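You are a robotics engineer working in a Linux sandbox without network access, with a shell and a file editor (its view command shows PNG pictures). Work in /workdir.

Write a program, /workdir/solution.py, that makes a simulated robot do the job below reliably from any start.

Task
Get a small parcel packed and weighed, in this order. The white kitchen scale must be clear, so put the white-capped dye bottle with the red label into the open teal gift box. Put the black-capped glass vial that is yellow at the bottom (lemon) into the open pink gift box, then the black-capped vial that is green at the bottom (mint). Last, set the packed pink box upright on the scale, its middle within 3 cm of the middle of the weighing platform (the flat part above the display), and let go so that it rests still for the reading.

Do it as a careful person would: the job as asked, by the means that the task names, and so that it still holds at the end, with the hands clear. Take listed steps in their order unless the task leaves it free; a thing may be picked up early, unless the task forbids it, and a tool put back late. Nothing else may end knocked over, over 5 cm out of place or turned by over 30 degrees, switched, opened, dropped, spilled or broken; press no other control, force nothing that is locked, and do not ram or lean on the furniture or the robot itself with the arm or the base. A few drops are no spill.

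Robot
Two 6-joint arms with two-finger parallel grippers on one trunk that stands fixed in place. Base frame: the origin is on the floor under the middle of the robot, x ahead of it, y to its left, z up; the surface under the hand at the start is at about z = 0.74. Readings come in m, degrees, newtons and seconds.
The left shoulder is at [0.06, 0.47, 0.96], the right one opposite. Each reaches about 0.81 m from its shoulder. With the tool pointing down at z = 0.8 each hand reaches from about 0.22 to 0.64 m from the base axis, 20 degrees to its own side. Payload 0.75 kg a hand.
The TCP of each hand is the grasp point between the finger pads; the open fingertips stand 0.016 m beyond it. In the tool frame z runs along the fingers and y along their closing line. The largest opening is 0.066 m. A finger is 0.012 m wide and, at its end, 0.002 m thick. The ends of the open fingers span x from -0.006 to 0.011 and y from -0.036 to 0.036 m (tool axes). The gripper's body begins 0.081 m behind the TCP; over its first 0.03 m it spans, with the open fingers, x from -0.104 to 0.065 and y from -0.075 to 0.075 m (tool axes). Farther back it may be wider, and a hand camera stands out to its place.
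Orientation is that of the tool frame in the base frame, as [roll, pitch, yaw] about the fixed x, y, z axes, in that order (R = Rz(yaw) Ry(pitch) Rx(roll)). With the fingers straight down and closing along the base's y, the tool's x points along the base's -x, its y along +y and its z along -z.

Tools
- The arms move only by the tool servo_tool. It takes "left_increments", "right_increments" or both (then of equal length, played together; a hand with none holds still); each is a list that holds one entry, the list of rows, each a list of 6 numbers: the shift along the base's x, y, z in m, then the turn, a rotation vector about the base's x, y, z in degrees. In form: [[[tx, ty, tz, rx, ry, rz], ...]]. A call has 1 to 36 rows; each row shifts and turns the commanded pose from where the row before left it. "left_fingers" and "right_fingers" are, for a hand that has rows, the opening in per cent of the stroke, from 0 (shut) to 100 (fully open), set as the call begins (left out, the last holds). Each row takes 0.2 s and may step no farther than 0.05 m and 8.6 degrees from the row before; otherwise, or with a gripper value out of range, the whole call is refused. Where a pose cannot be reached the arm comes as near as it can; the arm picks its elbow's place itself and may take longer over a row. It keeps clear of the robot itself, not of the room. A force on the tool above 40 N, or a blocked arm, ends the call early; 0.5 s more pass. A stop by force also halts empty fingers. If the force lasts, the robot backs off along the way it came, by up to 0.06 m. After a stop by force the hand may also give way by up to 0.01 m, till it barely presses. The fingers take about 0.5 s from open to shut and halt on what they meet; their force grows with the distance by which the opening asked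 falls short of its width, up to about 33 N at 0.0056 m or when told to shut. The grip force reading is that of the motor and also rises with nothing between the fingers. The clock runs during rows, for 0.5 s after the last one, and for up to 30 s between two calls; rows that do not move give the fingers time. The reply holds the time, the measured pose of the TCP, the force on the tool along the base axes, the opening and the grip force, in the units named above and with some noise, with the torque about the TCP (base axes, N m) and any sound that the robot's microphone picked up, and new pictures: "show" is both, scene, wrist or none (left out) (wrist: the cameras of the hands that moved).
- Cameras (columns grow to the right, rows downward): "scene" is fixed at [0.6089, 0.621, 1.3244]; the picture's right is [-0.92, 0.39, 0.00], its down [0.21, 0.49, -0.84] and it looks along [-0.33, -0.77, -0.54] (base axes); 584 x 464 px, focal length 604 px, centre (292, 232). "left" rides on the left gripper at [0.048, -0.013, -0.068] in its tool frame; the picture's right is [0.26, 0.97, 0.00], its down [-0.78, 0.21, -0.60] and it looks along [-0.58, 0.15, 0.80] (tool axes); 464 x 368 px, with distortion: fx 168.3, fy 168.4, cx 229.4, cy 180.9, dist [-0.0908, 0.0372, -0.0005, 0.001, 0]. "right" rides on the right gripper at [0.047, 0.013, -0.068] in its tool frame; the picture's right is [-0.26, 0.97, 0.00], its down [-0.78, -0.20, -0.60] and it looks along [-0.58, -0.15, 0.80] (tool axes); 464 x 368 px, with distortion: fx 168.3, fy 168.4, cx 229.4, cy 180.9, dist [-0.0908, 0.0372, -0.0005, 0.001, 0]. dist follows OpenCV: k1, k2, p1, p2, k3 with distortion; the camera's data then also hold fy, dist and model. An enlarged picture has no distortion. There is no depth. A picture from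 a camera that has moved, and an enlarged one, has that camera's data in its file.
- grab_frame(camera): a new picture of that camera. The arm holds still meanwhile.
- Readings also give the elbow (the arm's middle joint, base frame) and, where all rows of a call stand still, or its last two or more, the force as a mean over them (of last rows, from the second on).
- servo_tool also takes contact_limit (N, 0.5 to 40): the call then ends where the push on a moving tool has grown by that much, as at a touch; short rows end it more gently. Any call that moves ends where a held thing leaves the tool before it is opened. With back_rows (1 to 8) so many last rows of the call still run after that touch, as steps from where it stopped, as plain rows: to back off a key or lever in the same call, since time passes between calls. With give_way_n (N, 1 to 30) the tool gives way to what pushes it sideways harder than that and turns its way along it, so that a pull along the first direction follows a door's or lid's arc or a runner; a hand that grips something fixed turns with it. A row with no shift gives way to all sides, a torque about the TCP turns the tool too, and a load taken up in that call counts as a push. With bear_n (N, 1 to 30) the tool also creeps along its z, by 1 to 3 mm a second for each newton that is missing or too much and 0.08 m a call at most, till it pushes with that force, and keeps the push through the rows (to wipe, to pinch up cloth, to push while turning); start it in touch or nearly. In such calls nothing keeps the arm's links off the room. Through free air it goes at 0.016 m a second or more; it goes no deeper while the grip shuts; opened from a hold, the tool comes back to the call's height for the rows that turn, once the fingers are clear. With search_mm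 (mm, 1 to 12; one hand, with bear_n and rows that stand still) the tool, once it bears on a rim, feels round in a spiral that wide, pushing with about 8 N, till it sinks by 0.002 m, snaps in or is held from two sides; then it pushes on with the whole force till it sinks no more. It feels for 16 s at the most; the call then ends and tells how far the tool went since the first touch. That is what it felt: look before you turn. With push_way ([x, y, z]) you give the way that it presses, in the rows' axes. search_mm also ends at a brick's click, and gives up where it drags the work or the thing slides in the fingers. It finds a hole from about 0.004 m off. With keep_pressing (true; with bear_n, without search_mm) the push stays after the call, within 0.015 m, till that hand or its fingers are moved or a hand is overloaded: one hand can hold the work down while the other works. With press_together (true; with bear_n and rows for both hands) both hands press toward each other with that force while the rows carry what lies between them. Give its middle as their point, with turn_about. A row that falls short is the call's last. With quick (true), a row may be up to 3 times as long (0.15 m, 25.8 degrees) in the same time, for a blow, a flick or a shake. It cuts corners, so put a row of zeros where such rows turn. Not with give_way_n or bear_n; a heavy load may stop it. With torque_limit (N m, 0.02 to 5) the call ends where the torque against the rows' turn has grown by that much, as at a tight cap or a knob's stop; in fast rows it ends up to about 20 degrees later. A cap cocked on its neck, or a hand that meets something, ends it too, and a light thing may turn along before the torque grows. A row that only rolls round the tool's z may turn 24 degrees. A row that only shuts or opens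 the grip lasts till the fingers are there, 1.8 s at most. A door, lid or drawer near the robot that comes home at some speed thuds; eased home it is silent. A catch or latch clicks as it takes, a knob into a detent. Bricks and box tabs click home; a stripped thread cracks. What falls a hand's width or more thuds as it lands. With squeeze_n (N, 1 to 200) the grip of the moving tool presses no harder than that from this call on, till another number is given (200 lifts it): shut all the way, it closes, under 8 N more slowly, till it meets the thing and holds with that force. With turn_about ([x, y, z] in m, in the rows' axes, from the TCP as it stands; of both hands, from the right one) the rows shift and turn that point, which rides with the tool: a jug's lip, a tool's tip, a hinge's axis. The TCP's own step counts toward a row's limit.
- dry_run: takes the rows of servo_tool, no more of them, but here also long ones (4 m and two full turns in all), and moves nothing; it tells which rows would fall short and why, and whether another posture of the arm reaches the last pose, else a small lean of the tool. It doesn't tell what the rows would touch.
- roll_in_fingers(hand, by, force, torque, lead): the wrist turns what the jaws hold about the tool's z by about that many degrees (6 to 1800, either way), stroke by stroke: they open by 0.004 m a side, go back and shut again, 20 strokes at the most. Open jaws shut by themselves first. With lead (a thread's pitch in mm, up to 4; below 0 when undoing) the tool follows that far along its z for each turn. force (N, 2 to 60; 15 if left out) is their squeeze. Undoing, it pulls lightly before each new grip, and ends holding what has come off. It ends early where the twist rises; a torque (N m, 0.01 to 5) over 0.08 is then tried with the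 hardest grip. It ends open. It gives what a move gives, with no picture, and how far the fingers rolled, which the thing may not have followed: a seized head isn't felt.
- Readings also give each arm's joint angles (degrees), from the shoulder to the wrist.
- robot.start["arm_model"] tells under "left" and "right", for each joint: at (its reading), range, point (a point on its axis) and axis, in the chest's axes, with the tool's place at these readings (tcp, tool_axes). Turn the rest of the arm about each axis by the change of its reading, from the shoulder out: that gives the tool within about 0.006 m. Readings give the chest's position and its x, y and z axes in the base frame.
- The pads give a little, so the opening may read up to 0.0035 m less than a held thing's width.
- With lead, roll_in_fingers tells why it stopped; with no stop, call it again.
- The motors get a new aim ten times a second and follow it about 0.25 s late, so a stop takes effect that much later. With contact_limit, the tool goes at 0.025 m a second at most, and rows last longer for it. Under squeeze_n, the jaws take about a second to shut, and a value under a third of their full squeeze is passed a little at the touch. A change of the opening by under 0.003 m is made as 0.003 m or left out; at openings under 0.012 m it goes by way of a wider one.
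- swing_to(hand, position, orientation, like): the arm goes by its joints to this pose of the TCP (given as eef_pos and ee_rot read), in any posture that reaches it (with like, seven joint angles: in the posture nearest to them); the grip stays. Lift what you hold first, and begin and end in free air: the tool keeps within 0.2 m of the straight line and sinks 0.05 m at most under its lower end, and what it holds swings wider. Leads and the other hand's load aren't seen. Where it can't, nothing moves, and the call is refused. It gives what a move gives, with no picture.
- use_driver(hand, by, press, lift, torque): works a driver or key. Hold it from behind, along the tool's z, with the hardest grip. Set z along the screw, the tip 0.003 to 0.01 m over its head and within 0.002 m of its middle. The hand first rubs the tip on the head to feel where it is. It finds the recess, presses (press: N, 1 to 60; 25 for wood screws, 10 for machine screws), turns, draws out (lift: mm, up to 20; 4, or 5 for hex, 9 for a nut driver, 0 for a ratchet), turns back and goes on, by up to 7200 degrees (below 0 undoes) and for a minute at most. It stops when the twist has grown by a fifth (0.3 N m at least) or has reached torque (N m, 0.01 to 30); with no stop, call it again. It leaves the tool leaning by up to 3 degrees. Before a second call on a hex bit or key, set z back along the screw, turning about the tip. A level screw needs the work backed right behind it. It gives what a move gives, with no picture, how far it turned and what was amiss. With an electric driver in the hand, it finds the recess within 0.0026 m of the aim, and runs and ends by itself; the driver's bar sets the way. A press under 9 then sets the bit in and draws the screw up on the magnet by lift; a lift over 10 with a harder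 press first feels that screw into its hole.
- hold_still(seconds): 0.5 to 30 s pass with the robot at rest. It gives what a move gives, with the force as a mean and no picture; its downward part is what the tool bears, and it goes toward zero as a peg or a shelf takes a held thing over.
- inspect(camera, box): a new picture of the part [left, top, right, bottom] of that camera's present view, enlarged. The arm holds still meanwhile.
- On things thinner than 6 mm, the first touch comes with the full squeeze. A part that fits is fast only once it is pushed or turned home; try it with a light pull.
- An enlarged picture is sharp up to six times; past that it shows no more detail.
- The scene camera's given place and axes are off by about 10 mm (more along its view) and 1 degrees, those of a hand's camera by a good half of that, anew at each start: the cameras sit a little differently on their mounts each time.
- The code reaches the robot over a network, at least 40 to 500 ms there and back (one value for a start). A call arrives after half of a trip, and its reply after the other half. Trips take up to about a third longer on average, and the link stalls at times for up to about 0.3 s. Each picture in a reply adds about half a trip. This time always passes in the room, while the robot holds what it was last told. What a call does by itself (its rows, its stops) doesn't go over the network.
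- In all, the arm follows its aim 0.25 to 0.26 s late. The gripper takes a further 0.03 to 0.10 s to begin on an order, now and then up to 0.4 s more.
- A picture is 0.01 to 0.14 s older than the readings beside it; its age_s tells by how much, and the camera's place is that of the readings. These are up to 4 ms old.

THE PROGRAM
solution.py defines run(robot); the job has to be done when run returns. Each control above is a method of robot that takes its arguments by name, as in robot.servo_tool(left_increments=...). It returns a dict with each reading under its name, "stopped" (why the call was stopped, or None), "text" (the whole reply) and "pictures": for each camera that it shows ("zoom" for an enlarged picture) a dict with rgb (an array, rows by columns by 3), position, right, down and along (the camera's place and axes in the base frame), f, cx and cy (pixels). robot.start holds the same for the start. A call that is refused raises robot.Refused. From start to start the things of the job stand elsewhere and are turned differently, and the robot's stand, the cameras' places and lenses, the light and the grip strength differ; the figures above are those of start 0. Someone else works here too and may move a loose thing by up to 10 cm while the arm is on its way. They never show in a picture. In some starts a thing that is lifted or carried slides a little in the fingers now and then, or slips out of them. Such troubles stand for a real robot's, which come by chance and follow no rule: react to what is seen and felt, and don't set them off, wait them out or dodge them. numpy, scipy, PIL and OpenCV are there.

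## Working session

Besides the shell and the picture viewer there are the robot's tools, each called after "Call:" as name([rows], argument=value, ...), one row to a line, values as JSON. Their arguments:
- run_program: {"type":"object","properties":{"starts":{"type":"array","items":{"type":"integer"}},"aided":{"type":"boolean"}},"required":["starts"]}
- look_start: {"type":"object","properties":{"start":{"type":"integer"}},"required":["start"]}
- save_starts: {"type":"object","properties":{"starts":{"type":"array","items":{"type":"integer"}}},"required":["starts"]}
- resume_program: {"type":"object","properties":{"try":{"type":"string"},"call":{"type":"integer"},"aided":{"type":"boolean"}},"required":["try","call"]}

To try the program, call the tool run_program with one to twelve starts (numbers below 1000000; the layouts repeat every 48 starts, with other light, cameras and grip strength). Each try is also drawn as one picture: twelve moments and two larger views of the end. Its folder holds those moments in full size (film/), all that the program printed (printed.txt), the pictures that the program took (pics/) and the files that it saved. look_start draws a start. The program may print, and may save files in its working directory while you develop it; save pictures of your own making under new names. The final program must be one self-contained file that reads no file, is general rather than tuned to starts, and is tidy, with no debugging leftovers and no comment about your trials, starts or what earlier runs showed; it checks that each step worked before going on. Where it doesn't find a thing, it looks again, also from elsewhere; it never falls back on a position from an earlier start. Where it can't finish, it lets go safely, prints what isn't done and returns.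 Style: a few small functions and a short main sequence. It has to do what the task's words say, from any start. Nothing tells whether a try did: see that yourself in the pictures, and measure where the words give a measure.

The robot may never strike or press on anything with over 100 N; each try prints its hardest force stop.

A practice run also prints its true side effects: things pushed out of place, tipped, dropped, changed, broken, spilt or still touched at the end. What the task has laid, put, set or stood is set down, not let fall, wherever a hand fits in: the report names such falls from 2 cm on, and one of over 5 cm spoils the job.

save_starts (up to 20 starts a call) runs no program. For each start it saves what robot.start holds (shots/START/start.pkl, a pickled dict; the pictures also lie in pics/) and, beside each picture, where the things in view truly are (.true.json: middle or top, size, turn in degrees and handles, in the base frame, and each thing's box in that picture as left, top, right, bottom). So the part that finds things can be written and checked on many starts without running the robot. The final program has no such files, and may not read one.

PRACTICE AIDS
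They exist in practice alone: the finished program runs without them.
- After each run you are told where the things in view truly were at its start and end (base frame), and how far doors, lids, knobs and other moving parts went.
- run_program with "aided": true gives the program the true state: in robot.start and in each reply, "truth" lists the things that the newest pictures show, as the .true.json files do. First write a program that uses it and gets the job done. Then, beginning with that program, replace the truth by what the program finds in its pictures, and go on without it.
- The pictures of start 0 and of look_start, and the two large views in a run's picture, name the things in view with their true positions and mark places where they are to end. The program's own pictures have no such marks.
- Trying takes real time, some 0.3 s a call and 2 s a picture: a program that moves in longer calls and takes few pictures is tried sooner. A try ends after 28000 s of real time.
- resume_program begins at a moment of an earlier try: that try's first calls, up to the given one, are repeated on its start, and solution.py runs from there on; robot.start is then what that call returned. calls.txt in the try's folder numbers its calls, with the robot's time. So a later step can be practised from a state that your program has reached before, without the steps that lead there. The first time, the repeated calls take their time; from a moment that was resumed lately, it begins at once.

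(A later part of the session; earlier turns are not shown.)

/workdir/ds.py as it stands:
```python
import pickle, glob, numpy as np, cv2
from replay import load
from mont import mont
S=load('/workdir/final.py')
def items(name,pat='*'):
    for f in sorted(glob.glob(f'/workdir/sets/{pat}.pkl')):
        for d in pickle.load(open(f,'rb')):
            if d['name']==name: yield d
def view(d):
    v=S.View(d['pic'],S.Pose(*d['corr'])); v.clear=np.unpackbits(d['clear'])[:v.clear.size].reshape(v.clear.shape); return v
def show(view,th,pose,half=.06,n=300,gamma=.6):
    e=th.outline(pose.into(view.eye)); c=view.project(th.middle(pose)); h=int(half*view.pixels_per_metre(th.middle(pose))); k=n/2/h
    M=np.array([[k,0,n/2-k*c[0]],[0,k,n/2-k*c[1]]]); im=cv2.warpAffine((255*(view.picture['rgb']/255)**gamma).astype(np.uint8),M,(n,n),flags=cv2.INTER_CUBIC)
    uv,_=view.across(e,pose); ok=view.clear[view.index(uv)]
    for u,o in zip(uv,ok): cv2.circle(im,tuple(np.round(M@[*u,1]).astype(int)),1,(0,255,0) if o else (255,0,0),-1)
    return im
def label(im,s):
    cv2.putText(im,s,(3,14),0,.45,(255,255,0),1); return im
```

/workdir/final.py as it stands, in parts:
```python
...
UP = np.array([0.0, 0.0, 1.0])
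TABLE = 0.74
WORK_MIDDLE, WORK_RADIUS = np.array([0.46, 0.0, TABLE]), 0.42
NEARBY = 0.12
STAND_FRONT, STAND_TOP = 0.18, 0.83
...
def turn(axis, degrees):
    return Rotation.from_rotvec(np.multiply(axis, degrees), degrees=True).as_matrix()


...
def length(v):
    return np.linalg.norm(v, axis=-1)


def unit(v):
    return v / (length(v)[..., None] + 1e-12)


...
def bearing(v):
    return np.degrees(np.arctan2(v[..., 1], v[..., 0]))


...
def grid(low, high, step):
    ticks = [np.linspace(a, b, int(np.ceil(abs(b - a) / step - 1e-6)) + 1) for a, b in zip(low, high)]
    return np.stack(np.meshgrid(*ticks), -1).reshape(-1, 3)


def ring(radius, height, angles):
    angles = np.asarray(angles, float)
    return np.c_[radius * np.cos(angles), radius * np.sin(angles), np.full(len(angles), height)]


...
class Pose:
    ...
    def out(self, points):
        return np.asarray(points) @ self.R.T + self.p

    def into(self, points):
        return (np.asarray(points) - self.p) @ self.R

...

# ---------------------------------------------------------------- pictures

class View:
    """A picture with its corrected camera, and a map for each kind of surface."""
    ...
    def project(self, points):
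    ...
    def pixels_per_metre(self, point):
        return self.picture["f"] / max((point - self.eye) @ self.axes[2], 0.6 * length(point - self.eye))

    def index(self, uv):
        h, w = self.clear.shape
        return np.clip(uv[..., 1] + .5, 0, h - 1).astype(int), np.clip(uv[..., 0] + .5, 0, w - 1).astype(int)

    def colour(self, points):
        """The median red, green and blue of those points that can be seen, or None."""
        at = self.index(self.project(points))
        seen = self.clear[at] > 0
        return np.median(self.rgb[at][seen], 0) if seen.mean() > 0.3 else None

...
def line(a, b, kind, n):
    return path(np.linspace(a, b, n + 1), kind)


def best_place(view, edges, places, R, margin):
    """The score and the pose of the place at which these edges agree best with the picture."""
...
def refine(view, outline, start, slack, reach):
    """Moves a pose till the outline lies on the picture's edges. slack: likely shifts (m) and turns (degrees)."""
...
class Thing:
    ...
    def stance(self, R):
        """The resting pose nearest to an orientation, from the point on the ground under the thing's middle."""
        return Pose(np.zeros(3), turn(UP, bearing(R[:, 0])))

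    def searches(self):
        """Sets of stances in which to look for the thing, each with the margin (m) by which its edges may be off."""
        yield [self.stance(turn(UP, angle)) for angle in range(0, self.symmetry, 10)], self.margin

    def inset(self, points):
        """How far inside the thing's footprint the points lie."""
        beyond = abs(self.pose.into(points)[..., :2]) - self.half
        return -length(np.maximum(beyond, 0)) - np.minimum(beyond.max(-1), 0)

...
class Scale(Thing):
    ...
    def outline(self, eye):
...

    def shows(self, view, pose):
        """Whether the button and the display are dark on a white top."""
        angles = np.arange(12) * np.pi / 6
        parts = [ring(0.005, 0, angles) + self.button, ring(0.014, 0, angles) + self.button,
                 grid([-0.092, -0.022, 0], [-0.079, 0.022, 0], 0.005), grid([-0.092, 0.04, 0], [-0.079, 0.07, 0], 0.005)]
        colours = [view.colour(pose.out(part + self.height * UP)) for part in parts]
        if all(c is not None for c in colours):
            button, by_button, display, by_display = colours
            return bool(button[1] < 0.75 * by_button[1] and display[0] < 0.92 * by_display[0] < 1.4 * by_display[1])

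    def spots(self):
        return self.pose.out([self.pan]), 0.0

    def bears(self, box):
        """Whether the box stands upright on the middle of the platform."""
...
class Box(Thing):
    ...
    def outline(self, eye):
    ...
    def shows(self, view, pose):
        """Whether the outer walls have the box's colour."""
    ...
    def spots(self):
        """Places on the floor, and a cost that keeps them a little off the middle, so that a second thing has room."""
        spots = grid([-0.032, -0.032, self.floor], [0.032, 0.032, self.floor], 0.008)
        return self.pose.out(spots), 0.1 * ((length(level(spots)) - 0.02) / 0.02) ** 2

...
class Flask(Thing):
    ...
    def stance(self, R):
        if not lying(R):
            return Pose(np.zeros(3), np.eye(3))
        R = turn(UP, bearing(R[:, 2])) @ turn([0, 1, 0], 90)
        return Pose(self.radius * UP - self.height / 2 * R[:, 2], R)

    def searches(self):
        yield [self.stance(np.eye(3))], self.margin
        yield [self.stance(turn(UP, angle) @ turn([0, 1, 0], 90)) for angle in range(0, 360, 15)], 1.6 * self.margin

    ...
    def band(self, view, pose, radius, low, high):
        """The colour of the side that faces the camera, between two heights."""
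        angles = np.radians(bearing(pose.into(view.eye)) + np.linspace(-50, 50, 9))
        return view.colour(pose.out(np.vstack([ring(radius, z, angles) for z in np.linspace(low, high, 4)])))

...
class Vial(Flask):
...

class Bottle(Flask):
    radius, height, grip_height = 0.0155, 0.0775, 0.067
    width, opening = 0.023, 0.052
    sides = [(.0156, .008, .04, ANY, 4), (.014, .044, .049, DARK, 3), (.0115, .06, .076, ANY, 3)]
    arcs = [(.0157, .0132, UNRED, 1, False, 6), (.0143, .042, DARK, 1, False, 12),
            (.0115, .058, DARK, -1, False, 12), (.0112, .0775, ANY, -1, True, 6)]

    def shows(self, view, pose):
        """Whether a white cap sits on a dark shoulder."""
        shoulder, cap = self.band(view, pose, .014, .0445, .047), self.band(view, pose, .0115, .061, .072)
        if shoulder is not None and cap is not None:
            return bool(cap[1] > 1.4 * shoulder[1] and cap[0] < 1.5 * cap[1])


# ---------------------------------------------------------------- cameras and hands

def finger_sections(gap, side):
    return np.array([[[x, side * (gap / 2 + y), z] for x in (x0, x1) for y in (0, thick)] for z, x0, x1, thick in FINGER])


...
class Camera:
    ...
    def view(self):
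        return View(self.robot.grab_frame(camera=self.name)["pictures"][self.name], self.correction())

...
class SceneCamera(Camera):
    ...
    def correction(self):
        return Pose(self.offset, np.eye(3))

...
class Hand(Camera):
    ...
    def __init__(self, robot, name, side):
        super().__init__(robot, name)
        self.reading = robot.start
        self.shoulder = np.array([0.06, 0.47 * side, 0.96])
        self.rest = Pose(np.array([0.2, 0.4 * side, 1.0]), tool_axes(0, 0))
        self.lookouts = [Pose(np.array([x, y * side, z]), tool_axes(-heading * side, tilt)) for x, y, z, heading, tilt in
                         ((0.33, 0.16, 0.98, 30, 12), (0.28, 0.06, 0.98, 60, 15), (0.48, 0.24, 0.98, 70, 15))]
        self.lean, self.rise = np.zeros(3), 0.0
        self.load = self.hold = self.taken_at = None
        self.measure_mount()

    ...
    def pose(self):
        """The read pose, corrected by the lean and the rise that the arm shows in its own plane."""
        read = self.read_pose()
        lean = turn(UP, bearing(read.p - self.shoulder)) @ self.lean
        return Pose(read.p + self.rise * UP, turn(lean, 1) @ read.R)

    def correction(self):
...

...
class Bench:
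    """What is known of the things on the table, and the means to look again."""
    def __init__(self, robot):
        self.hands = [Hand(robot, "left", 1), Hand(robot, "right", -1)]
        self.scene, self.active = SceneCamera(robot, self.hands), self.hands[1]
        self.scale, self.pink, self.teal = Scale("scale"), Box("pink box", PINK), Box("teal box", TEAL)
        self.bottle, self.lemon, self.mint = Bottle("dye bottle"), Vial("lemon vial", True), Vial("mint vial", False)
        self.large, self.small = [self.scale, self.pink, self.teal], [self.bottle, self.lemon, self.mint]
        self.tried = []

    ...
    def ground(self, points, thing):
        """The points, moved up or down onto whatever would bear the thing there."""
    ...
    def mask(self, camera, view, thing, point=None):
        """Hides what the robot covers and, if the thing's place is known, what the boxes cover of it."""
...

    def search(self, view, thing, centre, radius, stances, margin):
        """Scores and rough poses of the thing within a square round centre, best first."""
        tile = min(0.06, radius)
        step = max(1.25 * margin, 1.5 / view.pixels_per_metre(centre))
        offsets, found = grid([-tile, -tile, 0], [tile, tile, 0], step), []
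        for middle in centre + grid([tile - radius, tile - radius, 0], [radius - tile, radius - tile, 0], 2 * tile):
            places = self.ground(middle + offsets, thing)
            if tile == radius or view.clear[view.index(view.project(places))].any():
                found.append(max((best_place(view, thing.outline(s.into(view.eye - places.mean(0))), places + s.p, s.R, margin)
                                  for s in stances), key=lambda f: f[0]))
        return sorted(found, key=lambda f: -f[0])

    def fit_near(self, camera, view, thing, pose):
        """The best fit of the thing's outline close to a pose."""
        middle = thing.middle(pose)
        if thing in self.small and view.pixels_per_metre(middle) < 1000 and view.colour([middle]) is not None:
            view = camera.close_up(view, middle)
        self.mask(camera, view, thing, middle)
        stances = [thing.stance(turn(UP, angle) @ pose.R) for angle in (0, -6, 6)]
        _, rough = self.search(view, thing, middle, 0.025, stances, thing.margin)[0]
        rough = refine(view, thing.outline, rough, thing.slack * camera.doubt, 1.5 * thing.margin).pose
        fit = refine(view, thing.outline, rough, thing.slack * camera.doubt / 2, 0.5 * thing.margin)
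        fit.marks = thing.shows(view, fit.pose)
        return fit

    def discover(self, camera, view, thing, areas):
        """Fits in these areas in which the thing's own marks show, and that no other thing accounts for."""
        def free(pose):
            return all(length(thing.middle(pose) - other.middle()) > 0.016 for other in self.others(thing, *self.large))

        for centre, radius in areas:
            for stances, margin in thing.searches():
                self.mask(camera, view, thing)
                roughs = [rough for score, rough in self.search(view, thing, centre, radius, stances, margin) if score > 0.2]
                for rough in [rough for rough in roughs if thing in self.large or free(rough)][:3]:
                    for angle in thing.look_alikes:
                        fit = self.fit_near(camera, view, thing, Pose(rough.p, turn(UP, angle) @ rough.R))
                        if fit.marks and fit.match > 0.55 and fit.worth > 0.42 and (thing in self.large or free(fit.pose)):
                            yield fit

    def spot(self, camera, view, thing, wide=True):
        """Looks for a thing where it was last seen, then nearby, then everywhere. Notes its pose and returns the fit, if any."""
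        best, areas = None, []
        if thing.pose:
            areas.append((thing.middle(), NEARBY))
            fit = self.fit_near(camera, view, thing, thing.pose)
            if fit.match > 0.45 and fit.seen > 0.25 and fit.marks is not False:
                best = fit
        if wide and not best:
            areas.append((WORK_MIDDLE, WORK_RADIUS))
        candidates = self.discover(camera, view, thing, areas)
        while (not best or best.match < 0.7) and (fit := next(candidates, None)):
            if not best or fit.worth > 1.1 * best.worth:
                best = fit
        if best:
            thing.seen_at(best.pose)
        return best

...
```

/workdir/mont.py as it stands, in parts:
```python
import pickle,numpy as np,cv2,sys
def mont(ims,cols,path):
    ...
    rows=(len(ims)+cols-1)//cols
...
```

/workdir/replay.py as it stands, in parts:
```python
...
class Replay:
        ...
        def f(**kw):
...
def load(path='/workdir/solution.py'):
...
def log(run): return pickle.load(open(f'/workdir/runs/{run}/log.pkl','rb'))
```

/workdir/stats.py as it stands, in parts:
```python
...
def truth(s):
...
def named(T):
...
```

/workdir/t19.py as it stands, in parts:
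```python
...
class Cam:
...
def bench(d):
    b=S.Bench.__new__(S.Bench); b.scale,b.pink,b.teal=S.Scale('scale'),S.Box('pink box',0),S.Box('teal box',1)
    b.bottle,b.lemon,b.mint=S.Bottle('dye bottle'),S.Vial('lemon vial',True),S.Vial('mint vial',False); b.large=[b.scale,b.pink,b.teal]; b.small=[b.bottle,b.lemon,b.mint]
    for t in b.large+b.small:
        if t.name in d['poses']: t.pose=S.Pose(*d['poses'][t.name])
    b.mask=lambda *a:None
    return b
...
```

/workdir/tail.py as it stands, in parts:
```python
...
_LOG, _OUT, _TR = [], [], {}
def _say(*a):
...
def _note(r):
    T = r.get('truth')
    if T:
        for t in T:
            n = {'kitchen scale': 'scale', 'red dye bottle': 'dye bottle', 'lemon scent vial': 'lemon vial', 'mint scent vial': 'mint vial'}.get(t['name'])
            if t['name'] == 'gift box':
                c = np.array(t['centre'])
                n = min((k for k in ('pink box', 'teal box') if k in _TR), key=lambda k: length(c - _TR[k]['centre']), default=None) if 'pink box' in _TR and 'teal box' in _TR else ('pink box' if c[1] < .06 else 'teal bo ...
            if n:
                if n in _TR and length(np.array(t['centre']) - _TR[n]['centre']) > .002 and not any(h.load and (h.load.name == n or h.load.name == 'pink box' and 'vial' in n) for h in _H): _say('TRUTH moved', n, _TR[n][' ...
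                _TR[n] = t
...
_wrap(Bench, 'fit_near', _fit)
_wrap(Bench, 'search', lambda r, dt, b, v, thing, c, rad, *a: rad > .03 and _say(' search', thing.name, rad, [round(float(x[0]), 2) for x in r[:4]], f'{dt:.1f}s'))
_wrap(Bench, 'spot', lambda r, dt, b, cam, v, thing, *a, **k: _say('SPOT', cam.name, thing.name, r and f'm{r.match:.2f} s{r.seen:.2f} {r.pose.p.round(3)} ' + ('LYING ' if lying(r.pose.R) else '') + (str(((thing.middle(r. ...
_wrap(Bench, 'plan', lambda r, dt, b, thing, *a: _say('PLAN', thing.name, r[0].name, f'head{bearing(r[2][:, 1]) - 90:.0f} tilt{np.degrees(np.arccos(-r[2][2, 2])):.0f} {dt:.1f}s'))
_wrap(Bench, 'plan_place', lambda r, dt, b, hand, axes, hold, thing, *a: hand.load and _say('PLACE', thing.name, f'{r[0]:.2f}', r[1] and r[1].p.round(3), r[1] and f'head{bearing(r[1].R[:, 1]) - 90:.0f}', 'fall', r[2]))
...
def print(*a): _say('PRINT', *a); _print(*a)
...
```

```bash
cd /workdir && python3 - <<'E'
from replay import *
L=log('010_start0')
for i,(k,kw,r) in enumerate(L):
    if i>=148 and r.get('truth'):
        print(i+1,k,[(t['name'][:5],t['centre'],t.get('tilt')) for t in r['truth'] if 'scent' in t['name']])
E
cat > t23.py <<'E'
from t19 import *
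D=[]
for name in('lemon vial','mint vial'):
  for d in items(name):
    if d['start'][1][2,2]>.9 and d['truth'] and np.linalg.norm(d['start'][0][:2]-d['truth']['centre'][:2])<.025 and (not D or D[-1]['call']!=d['call']): D.append(d)
pickle.dump(D,open('sets/vials.pk','wb')); print(len(D))
E
python3 t23.py
cat > t24.py <<'E'
from t19 import *
D=pickle.load(open('sets/vials.pk','rb')); ims=[]; E={}
for d in D:
    b=bench(d); th=b.lemon if 'lemon' in d['name'] else b.mint; v=view(d); f=b.fit_near(Cam(d),v,th,S.Pose(*d['start']))
    e=(f.pose.out([0,0,.0515])-d['truth']['centre']-[0,0,.0235])*1000; inbox=b.pink.inset(f.pose.p)>0
    E.setdefault(('box ' if inbox else '')+d['run'][9:]+d['cam'][0]+th.name[0],[]).append(f"{f.match:.2f}/{f.seen:.1f}{'' if f.marks else '!' if f.marks is False else '?'} {e[0]:.0f},{e[1]:.0f},{e[2]:.0f}")
    if f.seen>.3: ims.append((f.match-.3*(f.marks is False),inbox,label(show(v,th,f.pose,.045,250),f"{d['run'][9:]} {d['call']} m{f.match:.2f} {f.marks}")))
for k,v in sorted(E.items()): print(k,' | '.join(v[:7]))
for w in(0,1): print(np.percentile([m for m,i,_ in ims if i==w],[0,10,50,90]))
mont([i for *_,i in sorted(ims,key=lambda x:x[0])[:24]],6,'v/w.png')
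E
python3 t24.py
```

```text
149 servo_tool [('lemon', [0.331, -0.096, 0.772], 0), ('mint ', [0.35, -0.061, 0.772], 0)]
150 servo_tool [('lemon', [0.332, -0.097, 0.772], 0), ('mint ', [0.351, -0.062, 0.772], 0)]
151 servo_tool [('lemon', [0.326, -0.092, 0.817], 3), ('mint ', [0.346, -0.057, 0.816], 3)]
152 servo_tool [('lemon', [0.411, 0.157, 0.817], 88), ('mint ', [0.38, 0.195, 0.816], 88)]
153 servo_tool [('lemon', [0.411, 0.16, 0.808], 87), ('mint ', [0.38, 0.197, 0.807], 89)]
154 grab_frame [('lemon', [0.411, 0.16, 0.808], 88), ('mint ', [0.38, 0.198, 0.806], 89)]
155 servo_tool [('lemon', [0.409, 0.16, 0.772], 91), ('mint ', [0.378, 0.197, 0.772], 91)]
156 servo_tool [('lemon', [0.409, 0.16, 0.772], 91), ('mint ', [0.378, 0.197, 0.772], 91)]
157 servo_tool [('lemon', [0.409, 0.159, 0.772], 91), ('mint ', [0.378, 0.196, 0.772], 91)]
158 servo_tool [('lemon', [0.409, 0.158, 0.772], 91), ('mint ', [0.378, 0.195, 0.772], 91)]
159 servo_tool [('lemon', [0.41, 0.157, 0.772], 91), ('mint ', [0.379, 0.194, 0.772], 91)]
160 servo_tool [('lemon', [0.41, 0.157, 0.772], 91), ('mint ', [0.379, 0.194, 0.772], 91)]
161 servo_tool [('lemon', [0.41, 0.157, 0.772], 91), ('mint ', [0.379, 0.194, 0.772], 91)]
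162 servo_tool [('lemon', [0.41, 0.157, 0.772], 91), ('mint ', [0.379, 0.194, 0.772], 91)]
163 grab_frame [('lemon', [0.41, 0.157, 0.772], 91), ('mint ', [0.379, 0.194, 0.772], 91)]
164 servo_tool [('lemon', [0.41, 0.157, 0.772], 91), ('mint ', [0.379, 0.194, 0.772], 91)]
194
0ll 0.93/1.0 3,0,-3 | 0.95/1.0 2,0,-3 | 0.94/1.0 3,0,-3
0rm 0.98/1.0 8,7,-2 | 0.96/1.0 3,4,-3 | 0.96/1.0 4,4,-5
0sl 0.93/1.0 8,-4,0
0sm 0.96/1.0 4,-21,-7
18rl 0.91/1.0 7,-4,-3 | 1.00/1.0 5,-4,-3 | 1.00/1.0 6,-3,-5
18rm 0.92/1.0 4,-0,-2 | 0.92/1.0 4,1,-3 | 0.95/1.0 3,-0,-3
18sl 0.92/1.0 7,2,-0
18sm 0.86/1.0 5,0,-2
19rl 0.94/1.0 3,-1,-3 | 0.97/1.0 1,2,-4 | 0.99/1.0 1,2,-4 | 0.94/0.7? -0,2,-3 | 0.91/1.0 3,0,-3 | 0.97/1.0 1,3,-5 | 0.97/1.0 1,4,-4
19rm 0.82/1.0 4,-1,-2 | 0.83/1.0 2,0,-3 | 0.96/1.0 2,1,-3
19sl 0.95/1.0 4,-3,-4 | 0.94/1.0 -2,-6,-1 | 0.95/1.0 -2,-9,1
19sm 0.90/1.0 5,-6,-2
1rl 0.92/1.0 5,-6,-4 | 0.96/1.0 6,-7,-4 | 0.98/1.0 6,-7,-4
1rm 0.76/1.0 2,-4,0 | 0.98/1.0 3,-6,-2 | 0.98/1.0 2,-6,1
1sl 0.97/1.0 2,5,-5 | 0.93/0.1? 10,22,-4 | 0.89/0.1? 6,23,-3
1sm 0.99/1.0 1,10,-3
36ll 0.84/1.0 1,-1,-2 | 0.90/1.0 1,-1,-4 | 0.90/1.0 2,-1,-3
36rm 0.87/1.0 0,1,-5 | 0.96/1.0 0,-1,-4 | 0.97/1.0 1,-2,-6
3sl 0.87/1.0 -17,-2,1
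3sm 0.90/1.0 -14,-7,-2
5ll 0.95/1.0 0,-5,-3 | 0.86/1.0 -1,-7,-3 | 0.91/1.0 -1,-7,-2
5rm 0.97/1.0 1,3,-2 | 0.98/1.0 1,3,-4
5sl 0.97/1.0 -20,18,-3
7sl 0.83/1.0 19,-6,-2
7sm 0.79/1.0 17,-7,-2
box 0ll 0.60/1.0! 3,-2,-4 | 0.61/1.0! 2,-2,-4 | 0.60/1.0! 2,-2,-4 | 0.61/1.0! 3,-2,-4 | 0.60/1.0! 3,-2,-4
box 0rl 0.37/1.0! 2,17,0 | 0.37/1.0! 2,17,1 | 0.39/1.0! 2,17,0 | 0.66/1.0! 2,15,-1
box 0rm 0.60/1.0 3,11,-4 | 0.58/1.0 3,11,-5 | 0.62/1.0 3,11,-5
box 0sl 1.00/0.3? 2,4,2
box 18ll 0.71/0.9! 4,-1,-1 | 0.70/0.9! 4,-1,-1 | 0.72/0.9! 4,-1,-1 | 0.71/0.9! 4,-2,-2 | 0.71/0.9! 4,-1,-2 | 0.70/0.9! 4,-1,-2 | 0.65/1.0! 4,6,-8
box 18rl 0.60/1.0! 5,4,-5 | 0.60/1.0! 5,3,-5 | 0.60/1.0! 5,4,-6 | 0.64/1.0! 7,-7,-7 | 0.62/1.0! 7,-7,-7 | 0.61/1.0! 7,-7,-7 | 0.59/1.0! 3,1,-6
box 18rm 0.58/1.0 5,2,-6 | 0.58/1.0 5,2,-6 | 0.60/1.0 5,2,-6 | 0.58/1.0 5,2,-6
box 18sl 0.56/0.1? 7,-10,-0 | 0.69/1.0! -11,9,-2 | 0.69/1.0! -11,9,-2 | 0.70/1.0! -10,9,-2
box 19rl 0.63/1.0! 4,4,-6 | 0.64/1.0! 4,4,-6 | 0.64/1.0! 4,4,-6 | 0.65/1.0! 4,4,-6
box 19rm 0.51/1.0 7,6,-3 | 0.51/1.0 7,5,-3
box 19sl 0.64/0.8? -5,-4,-4 | 0.71/0.8? -4,-4,-4 | 0.68/0.7? -4,-5,-3
box 19sm 0.69/0.8? -5,-4,-4 | 0.69/0.8? -4,-5,-3 | 0.64/0.8? -4,-5,-3 | 0.69/0.8? -4,-5,-4
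box 1ll 0.96/0.6? -1,-7,2
box 1rl 0.66/1.0! -1,0,-4 | 0.65/1.0! -1,0,-4 | 0.65/1.0! -1,-0,-4 | 0.65/1.0! -1,0,-4 | 0.66/1.0! -1,0,-5 | 0.64/1.0! 8,-9,-3 | 0.64/1.0! 8,-10,-3
box 1rm 0.50/1.0 5,-3,3 | 0.48/1.0 5,-3,3 | 0.51/1.0 5,-3,3
box 1sm 0.97/0.5? -8,-14,-5
box 36ll 0.52/1.0! -1,-3,-5 | 0.49/1.0! -1,-3,-4 | 0.53/1.0! -1,-3,-5 | 0.45/1.0! -2,-2,-3 | 0.44/1.0! -2,-1,-1 | 0.44/1.0! -2,-2,-3 | 0.57/1.0! 2,3,-3
box 36rl 0.51/1.0! -1,1,-1 | 0.58/1.0! -1,2,-0 | 0.63/1.0! -1,2,-1 | 0.88/1.0! -2,-1,-4
box 36rm 0.55/1.0 -1,2,-6 | 0.54/1.0 -1,2,-6 | 0.56/1.0 -1,2,-6
box 36sl 0.42/0.6? 6,0,6 | 0.44/0.6? 7,0,6
box 5ll 0.63/1.0! -4,-12,-3 | 0.65/1.0! -4,-12,-3 | 0.66/1.0! -3,-12,-3 | 0.64/1.0! -4,-12,-3 | 0.64/1.0! -3,-12,-3
box 5rm 0.57/1.0! 4,8,-1
box 5sl 0.74/0.4? 1,-8,3 | 0.77/0.4? 1,-8,3 | 0.75/0.4? 1,-8,3
box 5sm 0.63/0.4? -1,-7,2 | 0.69/0.4? -2,-6,2 | 0.67/0.4? -1,-7,2
[0.7571566  0.85182322 0.94178071 0.98085017]
[0.06724693 0.25139446 0.33906592 0.64202672]
```

View /workdir/v/w.png

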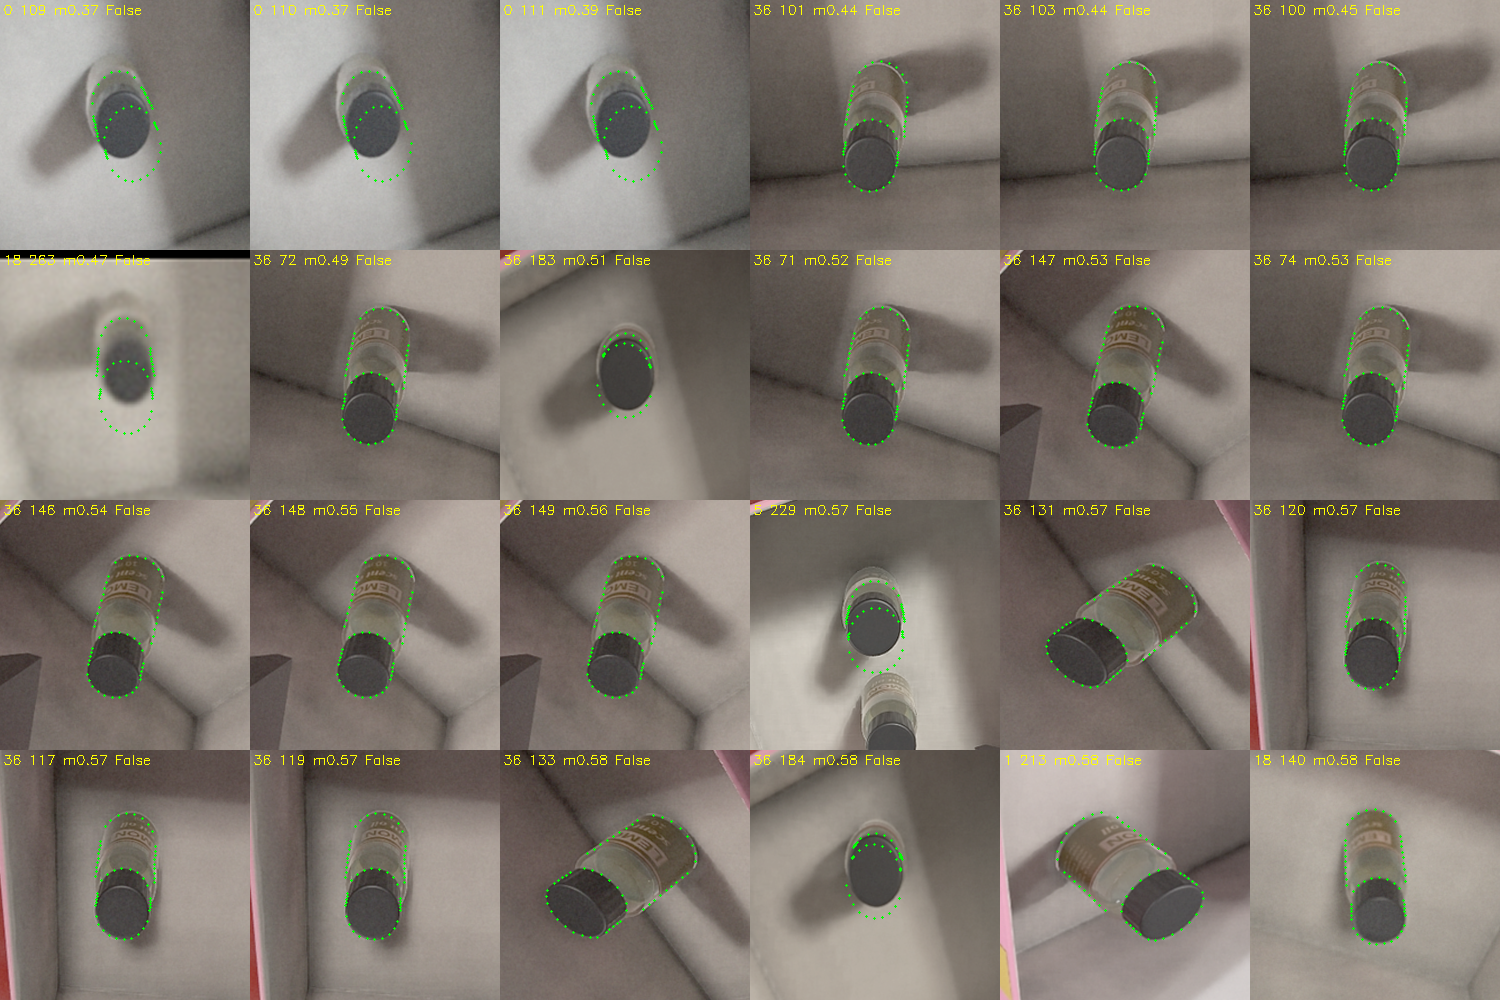

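```bash
cd /workdir && cat > t25.py <<'E'
from t19 import *
D=pickle.load(open('sets/vials.pk','rb'))
M=np.full((700,1400,3),255,np.uint8); rows=[]
for d in D:
    b=bench(d); th=b.lemon if 'lemon' in d['name'] else b.mint; v=view(d); f=b.fit_near(Cam(d),v,th,S.Pose(*d['start']))
    eye=f.pose.into(v.eye); el=np.degrees(np.arcsin(eye[2]/np.linalg.norm(eye)))
    l,s,c=(th.band(v,f.pose,*x) for x in((.0105,.003,.010),(.0105,.027,.034),(.009,.049,.056)))
    if l is None or c is None or s is None: continue
    a=np.log(l/l[1]); n=np.log(l/c*c[1]/l[1]); rows.append((th.yellow,round(el),a[[0,2]].round(2),n[[0,2]].round(2),round(c[1]/s[1],2),d['run'][9:],d['cam'],bool(b.pink.inset(f.pose.p)>0)))
    col=(200,150,0) if th.yellow else (0,150,0)
    for k,x in enumerate((a,n)): cv2.circle(M,(int(250+700*k+600*x[0]),int(100-450*x[2])),3,col if el<70 else (255,0,0) if th.yellow else (0,0,255),-1 if b.pink.inset(f.pose.p)>0 else 1)
for k in(0,1): cv2.line(M,(250+700*k,0),(250+700*k,700),0); 
cv2.line(M,(0,100),(1400,100),0)
cv2.imwrite('v/w.png',M[...,::-1])
print(np.percentile([r[4] for r in rows if r[1]<70],[0,50,90,100]),[ (r[1],r[4]) for r in rows if r[4]>.75])
E
python3 t25.py
```

```text
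[0.27000001 0.46000001 0.52999997 0.56999999] [(77, np.float32(0.77)), (84, np.float32(0.9)), (86, np.float32(0.89)), (86, np.float32(0.86)), (86, np.float32(0.77)), (80, np.float32(0.81))]
```

View /workdir/v/w.png

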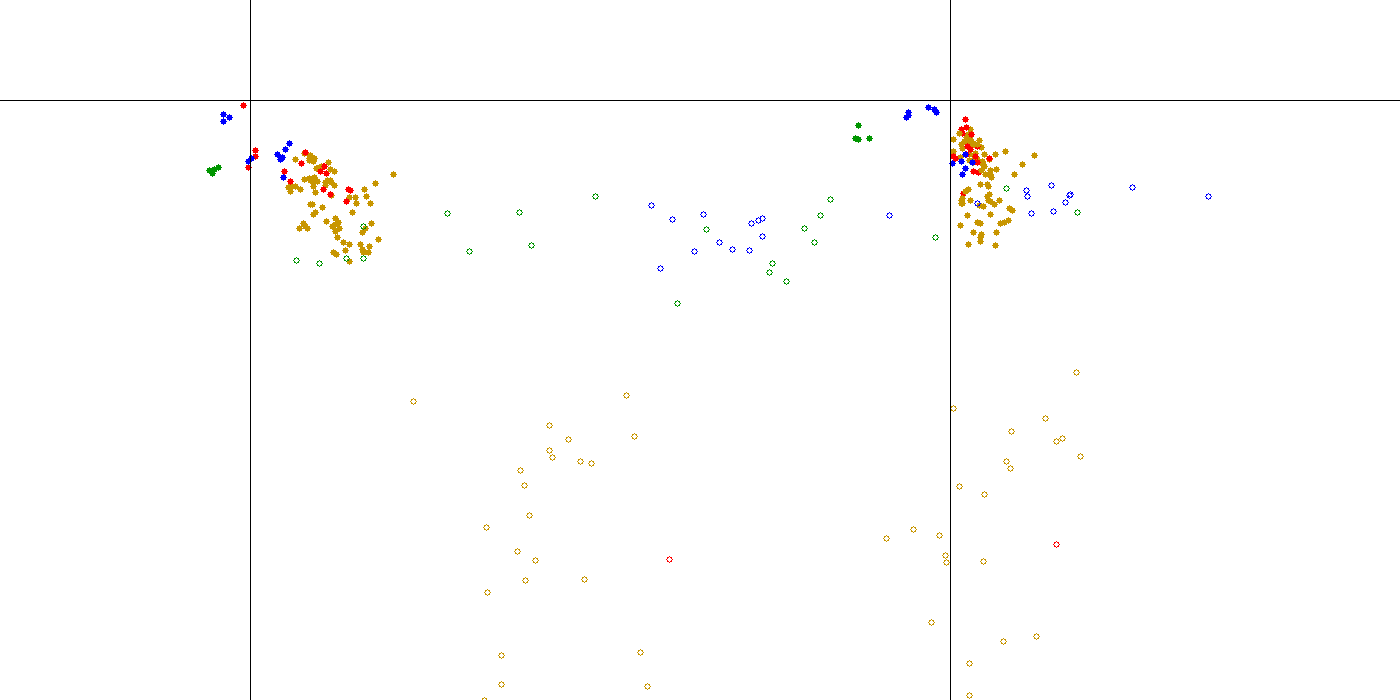

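```bash
cd /workdir && python3 - <<'E'
s=open('final.py').read()
def rep(a,b,n=1):
    global s
    assert s.count(a)==n,(s.count(a),a)
    s=s.replace(a,b)
def between(a,b,new):
    global s
    i=s.index(a); j=s.index(b,i); s=s[:i]+new+s[j:]
between('''    def shows(self, view, pose):
        """Whether the button''','    def spots(self):\n        return self.pose.out([self.pan])','''    def shows(self, view, pose):
        """Whether the button and the display, as far as they are in sight, are dark on a white top."""
        angles, strip = np.arange(12) * np.pi / 6, grid([0, -0.022, 0], [0.008, 0.022, 0], 0.004)
        marks = [(ring(0.005, 0, angles) + self.button, ring(0.014, 0, angles) + self.button, 0.75),
                 (strip - [0.087, 0, 0], strip - [0.068, 0, 0], 0.92)]
        verdicts = []
        for mark, beside, darker in marks:
            mark, beside = (view.colour(pose.out(part + self.height * UP)) for part in (mark, beside))
            if mark is not None and beside is not None:
                verdicts.append(mark[0] < darker * beside[0] and beside[0] < 1.5 * beside[1])
        return all(verdicts) if verdicts else None

''')
between('''    def shows(self, view, pose):
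        """Whether the cap is dark''','class Bottle','''    def shows(self, view, pose):
        """Whether the cap is darker than the shoulder, which doesn't show from straight above."""
        shoulder, cap = self.band(view, pose, .0105, .027, .034), self.band(view, pose, .009, .049, .056)
        if shoulder is not None and cap is not None and unit(pose.into(view.eye))[2] < 0.96:
            return bool(cap[1] < 0.8 * shoulder[1])

    def labelled(self, view, pose):
        """Whether the label has this vial's colour."""
        label = self.band(view, pose, .0105, .003, .010)
        if label is not None:
            return bool(label[2] < 0.52 * label[1]) == self.yellow


''')
rep('''            return bool(cap[1] > 1.4 * shoulder[1] and cap[0] < 1.5 * cap[1])
''','''            return bool(cap[1] > 1.4 * shoulder[1] and cap[0] < 1.5 * cap[1])

    def labelled(self, view, pose):
        """Whether the label's stripe is redder than the cap."""
        stripe, cap = self.band(view, pose, .0157, .009, .012), self.band(view, pose, .0115, .061, .072)
        if stripe is not None:
            return bool(stripe[0] / stripe[2] > cap[0] / cap[2])
''')
between('        stances = [thing.stance(turn(UP, angle) @ pose.R) for angle in (0, -6, 6)]','    def discover','''        stances = [thing.stance(turn(UP, angle) @ pose.R) for angle in (0, -6, 6)]
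        fits = []
        for rough in (self.search(view, thing, middle, np.full(2, 0.025), stances, thing.margin)[0][1], pose):
            rough = refine(view, thing.outline, rough, thing.slack * camera.doubt, 1.5 * thing.margin).pose
            fits.append(refine(view, thing.outline, rough, thing.slack * camera.doubt / 2, 0.5 * thing.margin))
        fit = max(fits, key=lambda f: f.worth - 4 * length(f.pose.p - pose.p))
        fit.marks = thing.shows(view, fit.pose)
        # Anywhere but on the table, the glass mirrors pale ground and washes the label's colours out.
        if fit.marks and thing in self.small and self.ground(fit.pose.p[None], thing)[0, 2] == TABLE:
            fit.marks = thing.labelled(view, fit.pose)
        return fit

''')
between('    def search(self, view','    def fit_near','''    def search(self, view, thing, centre, half, stances, margin):
        """Scores and rough poses of the thing within a rectangle round centre, best first."""
        tile = np.r_[np.minimum(half, 0.06), 0]
        spread = np.r_[half, 0] - tile
        offsets, found = grid(-tile, tile, max(1.25 * margin, 1.5 / view.pixels_per_metre(centre))), []
        for middle in centre + grid(-spread, spread, 0.12):
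            places = self.ground(middle + offsets, thing)
            if not spread.any() or view.clear[view.index(view.project(places))].any():
                found.append(max((best_place(view, thing.outline(s.into(view.eye - places.mean(0))), places + s.p, s.R, margin)
                                  for s in stances), key=lambda f: f[0]))
        return sorted(found, key=lambda f: -f[0])

''')
rep("for centre, radius in areas:","for centre, half in areas:")
rep("self.search(view, thing, centre, radius, stances, margin)","self.search(view, thing, centre, half, stances, margin)")
rep("areas.append((WORK_MIDDLE, WORK_RADIUS))","areas.append((WORK_MIDDLE, WORK_HALF))")
rep("WORK_MIDDLE, WORK_RADIUS = np.array([0.46, 0.0, TABLE]), 0.42\nNEARBY = 0.12","WORK_MIDDLE, WORK_HALF = np.array([0.49, 0.0, TABLE]), np.array([0.3, 0.42])\nNEARBY = np.array([0.12, 0.12])")
rep("[self.scale, self.pink, self.teal], [self.bottle","[self.pink, self.teal, self.scale], [self.bottle")
rep("((0.33, 0.16, 0.98, 30, 12), (0.28, 0.06, 0.98, 60, 15), (0.48, 0.24, 0.98, 70, 15))","((0.33, 0.16, 0.98, 30, 12), (0.22, 0.2, 0.98, 10, 0), (0.28, 0.06, 0.98, 60, 15), (0.48, 0.24, 0.98, 70, 15))")
open('final.py','w').write(s)
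t=open('tail.py').read()
t=t.replace("rad > .03 and _say(' search', thing.name, rad,","rad[0] > .03 and _say(' search', thing.name, rad[0],")
t=t.replace("np.arccos(-r[2][2, 2])","np.arccos(min(1, -r[2][2, 2]))")
t=t.replace("""n = min((k for k in ('pink box', 'teal box') if k in _TR), key=lambda k: length(c - _TR[k]['centre']), default=None) if 'pink box' in _TR and 'teal box' in _TR else ('pink box' if c[1] < .06 else 'teal box')""","""n = 'teal box' if c[0] > .44 and c[1] > 0 else 'pink box'""")
open('tail.py','w').write(t)
E
sed -i 's/b.large=\[b.scale,b.pink,b.teal\]/b.large=[b.pink,b.teal,b.scale]/' t19.py
cat > t26.py <<'E'
# rough-search rank on all start scenes
from ds import *; import sys
from stats import truth,named
class R0:
    def __init__(s,st): s.start=st
res={}
for st in range(int(sys.argv[1]),48,2):
    start=pickle.load(open(f'shots/{st}/start.pkl','rb')); b=S.Bench(R0(start)); N=named(truth(st)); b.scene.close_up=lambda v,m:v
    v=S.View(start['pictures']['scene'],b.scene.correction()); line=f'{st} '
    for k in('pink','teal','scale'):
        th=getattr(b,k); f=b.spot(b.scene,v,th)
        line+=f'{k} '+(f'{f.match:.2f} {np.linalg.norm(th.middle()-N[k]["centre"])*1000:.0f}'+(f' y{S.bearing(f.pose.R[:,0]):.0f}' if k=='scale' else '') if f else 'NONE')+' | '
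    for k in('bottle','lemon','mint'):
        th=getattr(b,k); b.mask(b.scene,v,th); stn,m=next(th.searches()); r=b.search(v,th,S.WORK_MIDDLE,S.WORK_HALF,stn,m)
        uv=v.project(np.array(N[k]['centre'])); i=[i for i,(sc,p) in enumerate(r) if np.linalg.norm(v.project(th.middle(p))-uv)<24]
        wrong=[sc for sc,p in r if all(np.linalg.norm(v.project(th.middle(p))-v.project(np.array(N[o]['centre'])))>24 for o in(['bottle'] if k=='bottle' else ['lemon','mint']))]
        line+=f'{k} '+(f'#{i[0]} {r[i[0]][0]:.2f}' if i else 'NONE')+f'/{wrong[0]:.2f}'+('' if v.clear[v.index(uv)] else ' hid')+' | '
    print(line,flush=True)
E
(python3 t26.py 0 > a.txt & python3 t26.py 1 > b.txt; wait); cat a.txt b.txt | sort -n
```

```text
0 pink 0.97 22 | teal NONE | scale 0.96 14 y0 | bottle #0 0.68/0.37 | lemon #1 0.81/0.42 | mint #0 0.98/0.42 | 
1 pink 0.89 9 | teal 0.76 20 | scale 0.96 9 y-1 | bottle #0 0.71/0.45 | lemon #1 0.95/0.49 | mint #0 0.96/0.49 | 
2 pink 0.94 23 | teal 0.97 24 | scale 0.98 17 y1 | bottle #0 0.64/0.38 | lemon #0 0.85/0.48 | mint #1 0.80/0.48 | 
3 pink 0.81 25 | teal 0.97 22 | scale 0.95 24 y2 | bottle #0 0.73/0.42 | lemon #1 0.86/0.52 | mint #0 0.90/0.52 | 
4 pink 0.92 20 | teal 0.96 26 | scale 0.94 27 y0 | bottle #0 0.81/0.48 | lemon #1 0.87/0.49 | mint #0 0.91/0.49 | 
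5 pink 0.90 20 | teal 0.97 15 | scale 0.98 21 y-1 | bottle #0 0.66/0.45 | lemon #1 0.91/0.50 | mint #0 0.96/0.50 | 
6 pink 0.71 10 | teal 0.98 12 | scale 0.94 13 y0 | bottle #0 0.73/0.39 | lemon #0 0.89/0.45 | mint #2 0.88/0.45 | 
7 pink 0.93 17 | teal 0.87 20 | scale 0.99 22 y-0 | bottle #0 0.59/0.40 | lemon #0 0.80/0.47 | mint #1 0.78/0.47 | 
8 pink 0.85 9 | teal 0.96 11 | scale 0.99 11 y-1 | bottle #0 0.72/0.41 | lemon #1 0.85/0.51 | mint #0 0.90/0.51 | 
9 pink 0.75 12 | teal 0.84 20 | scale 0.93 9 y0 | bottle #0 0.73/0.52 | lemon #1 0.89/0.57 | mint #0 0.91/0.57 | 
10 pink 0.93 15 | teal NONE | scale 0.97 10 y-0 | bottle #0 0.64/0.40 | lemon #1 0.79/0.46 | mint #0 0.99/0.46 | 
11 pink 0.72 21 | teal 0.91 20 | scale 0.87 25 y1 | bottle #0 0.70/0.49 | lemon #2 0.85/0.50 | mint #0 0.90/0.50 | 
12 pink 0.79 13 | teal 0.90 9 | scale 0.97 8 y-0 | bottle #0 0.72/0.45 | lemon #1 0.90/0.45 | mint #0 0.93/0.45 | 
13 pink 0.86 38 | teal 0.92 38 | scale 0.98 41 y-1 | bottle #0 0.59/0.46 | lemon #0 0.87/0.53 | mint #1 0.78/0.53 | 
14 pink 0.74 17 | teal 0.91 26 | scale 0.93 21 y1 | bottle #0 0.76/0.40 | lemon #1 0.83/0.52 | mint #0 0.95/0.52 | 
15 pink 0.87 27 | teal NONE | scale 0.92 16 y1 | bottle #0 0.66/0.41 | lemon #1 0.90/0.48 | mint #0 0.99/0.48 | 
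16 pink 0.92 30 | teal 0.84 27 | scale 0.96 27 y0 | bottle #0 0.59/0.35 | lemon #0 0.86/0.42 | mint #1 0.83/0.42 | 
17 pink 0.94 31 | teal 0.87 37 | scale NONE | bottle #0 0.60/0.39 | lemon #1 0.80/0.49 | mint #0 0.95/0.49 | 
18 pink 0.96 10 | teal 0.91 15 | scale 0.98 11 y-0 | bottle #0 0.65/0.40 | lemon #0 0.88/0.61 | mint #1 0.84/0.61 | 
19 pink 0.79 6 | teal 0.94 7 | scale 0.93 10 y-0 | bottle #0 0.70/0.36 | lemon #0 0.87/0.46 | mint #1 0.86/0.46 | 
20 pink 0.94 10 | teal 0.91 7 | scale 0.98 11 y-0 | bottle #0 0.65/0.44 | lemon #0 0.91/0.47 | mint #1 0.47/0.47 | 
21 pink 0.93 14 | teal NONE | scale 0.87 10 y-1 | bottle #0 0.60/0.37 | lemon #1 0.91/0.41 | mint #0 0.98/0.41 | 
22 pink 0.87 15 | teal 0.99 8 | scale 0.98 12 y-0 | bottle #0 0.58/0.38 | lemon #0 0.87/0.47 | mint #1 0.85/0.47 | 
23 pink 0.89 15 | teal 0.85 11 | scale 0.95 17 y0 | bottle #0 0.77/0.38 | lemon #1 0.90/0.46 | mint #0 0.92/0.46 | 
24 pink 0.93 26 | teal 0.98 20 | scale NONE | bottle #0 0.60/0.42 | lemon #0 0.86/0.46 | mint #1 0.82/0.46 | 
25 pink 0.95 20 | teal NONE | scale 0.93 14 y-0 | bottle #0 0.62/0.40 | lemon #1 0.87/0.47 | mint #0 0.96/0.47 | 
26 pink 0.91 20 | teal 0.88 13 | scale 0.96 18 y1 | bottle #0 0.74/0.42 | lemon #0 0.93/0.45 | mint #10 0.33/0.45 | 
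27 pink 0.81 11 | teal 0.98 13 | scale NONE | bottle #0 0.67/0.36 | lemon #1 0.88/0.50 | mint #0 0.89/0.50 | 
28 pink 0.84 6 | teal 1.00 12 | scale 0.98 9 y1 | bottle #0 0.60/0.36 | lemon #0 0.84/0.45 | mint #1 0.82/0.45 | 
29 pink 0.90 11 | teal 0.99 12 | scale 0.97 12 y-0 | bottle #0 0.61/0.37 | lemon #0 0.84/0.47 | mint #1 0.80/0.47 | 
30 pink 0.75 5 | teal 0.84 6 | scale 0.95 4 y-0 | bottle #0 0.69/0.41 | lemon #1 0.85/0.50 | mint #0 0.90/0.50 | 
31 pink 0.95 20 | teal 0.67 29 | scale 0.95 19 y1 | bottle #0 0.57/0.38 | lemon #1 0.90/0.45 | mint #0 0.98/0.45 | 
32 pink 0.87 12 | teal NONE | scale 0.83 8 y0 | bottle #0 0.64/0.37 | lemon #2 0.88/0.48 | mint #0 0.97/0.48 | 
33 pink 0.89 24 | teal 1.00 23 | scale 0.95 26 y1 | bottle #0 0.72/0.35 | lemon #1 0.88/0.42 | mint #0 0.95/0.42 | 
34 pink 0.76 15 | teal 0.97 11 | scale 0.93 14 y-0 | bottle #0 0.72/0.43 | lemon #0 0.91/0.55 | mint #1 0.87/0.55 | 
35 pink 0.96 9 | teal 0.97 12 | scale 0.84 12 y1 | bottle #0 0.62/0.44 | lemon #1 0.84/0.47 | mint #0 0.86/0.47 | 
36 pink 0.79 24 | teal 0.83 18 | scale 0.95 23 y1 | bottle #0 0.60/0.42 | lemon #1 0.83/0.45 | mint #0 0.97/0.45 | 
37 pink 0.86 20 | teal NONE | scale 0.75 13 y-1 | bottle #0 0.66/0.45 | lemon #1 0.85/0.50 | mint #0 0.98/0.50 | 
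38 pink 0.74 7 | teal 0.57 8 | scale 0.94 10 y0 | bottle #0 0.62/0.39 | lemon #1 0.88/0.47 | mint #0 0.96/0.47 | 
39 pink 0.74 24 | teal 0.90 18 | scale 0.89 22 y1 | bottle #0 0.67/0.43 | lemon #1 0.86/0.52 | mint #0 0.89/0.52 | 
40 pink 0.95 24 | teal 0.91 16 | scale 1.00 14 y-1 | bottle #0 0.60/0.42 | lemon #0 0.81/0.67 | mint #1 0.74/0.67 | 
41 pink 0.92 19 | teal 0.76 27 | scale 0.98 15 y-1 | bottle #0 0.57/0.42 | lemon #1 0.83/0.51 | mint #0 0.98/0.51 | 
42 pink 0.81 19 | teal 0.82 23 | scale 0.99 25 y-1 | bottle #0 0.65/0.33 | lemon #1 0.74/0.68 | mint #0 0.80/0.68 | 
43 pink 0.93 14 | teal 0.96 12 | scale NONE | bottle #0 0.61/0.35 | lemon #0 0.84/0.52 | mint #1 0.80/0.52 | 
44 pink 0.87 18 | teal NONE | scale 0.97 15 y-0 | bottle #0 0.58/0.36 | lemon #1 0.82/0.47 | mint #0 0.92/0.47 | 
45 pink 0.90 15 | teal 0.91 15 | scale 0.97 17 y0 | bottle #0 0.57/0.42 | lemon #0 0.85/0.45 | mint #1 0.73/0.45 | 
46 pink 0.97 25 | teal 0.78 21 | scale 0.99 19 y1 | bottle #0 0.60/0.40 | lemon #1 0.78/0.51 | mint #0 0.95/0.51 | 
47 pink 0.78 18 | teal 0.77 20 | scale 0.96 17 y-0 | bottle #0 0.69/0.43 | lemon #1 0.86/0.46 | mint #0 0.91/0.46 | 
```

```bash
cd /workdir && cat > t27.py <<'E'
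from t19 import *
D=pickle.load(open('sets/vials.pk','rb')); D=[d for i,d in enumerate(D) if i==0 or d['tool'] is None or D[i-1]['tool'] is None or np.linalg.norm(d['tool'][0]-D[i-1]['tool'][0])>.002]
G,A,K=S.GLASS,S.ANY,S.DARK
V={'old':([(.0105,.002,.038,G,9),(.009,.047,.058,G,5)],[(.0105,.001,G,1,True,8),(.009,.0465,K,1,False,8),(.0088,.059,G,-1,True,8)]),
'any':([(.0105,.002,.038,A,7),(.009,.047,.058,G,5)],[(.0105,.001,A,1,True,6),(.009,.0465,K,1,False,10),(.0088,.059,G,-1,True,10)]),
'g2':([(.0105,.002,.038,G,6),(.009,.047,.058,G,5)],[(.0105,.001,G,1,True,4),(.009,.0465,K,1,False,12),(.0088,.059,G,-1,True,12)]),
'mix':([(.0105,.002,.038,G,6),(.009,.047,.058,G,5)],[(.0105,.001,A,1,True,6),(.009,.0465,K,1,False,12),(.0088,.059,G,-1,True,12)])}
views=[view(d) for d in D]
for key,(S.Vial.sides,S.Vial.arcs) in V.items():
  ims=[]
  for d,v in zip(D,views):
    b=bench(d); th=b.lemon if 'lemon' in d['name'] else b.mint; f=b.fit_near(Cam(d),v,th,S.Pose(*d['start']))
    inbox=b.pink.inset(f.pose.p)>0
    if f.seen>.3: ims.append((f.match-.3*(f.marks is False),inbox,label(show(v,th,f.pose,.045,250),f"{d['run'][9:]} {d['call']} m{f.match:.2f} {f.marks}")))
  print(key,[np.percentile([m for m,i,_ in ims if i==w],[0,10,50,90]).round(2) for w in(0,1)])
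  mont([i for *_,i in sorted(ims,key=lambda x:x[0])[:12]],6,f'v/{key}.png')
mont([cv2.imread(f'v/{k}.png')[...,::-1] for k in('any','g2')],1,'v/w.png')
E
python3 t27.py
```

```text
old [array([0.76, 0.85, 0.95, 0.98]), array([0.44, 0.52, 0.63, 0.76])]
any [array([0.7 , 0.95, 0.99, 1.  ]), array([0.62, 0.76, 0.92, 0.99])]
g2 [array([0.68, 0.89, 0.96, 0.99]), array([0.51, 0.66, 0.74, 0.87])]
mix [array([0.7 , 0.91, 0.96, 0.99]), array([0.51, 0.68, 0.79, 0.9 ])]
```

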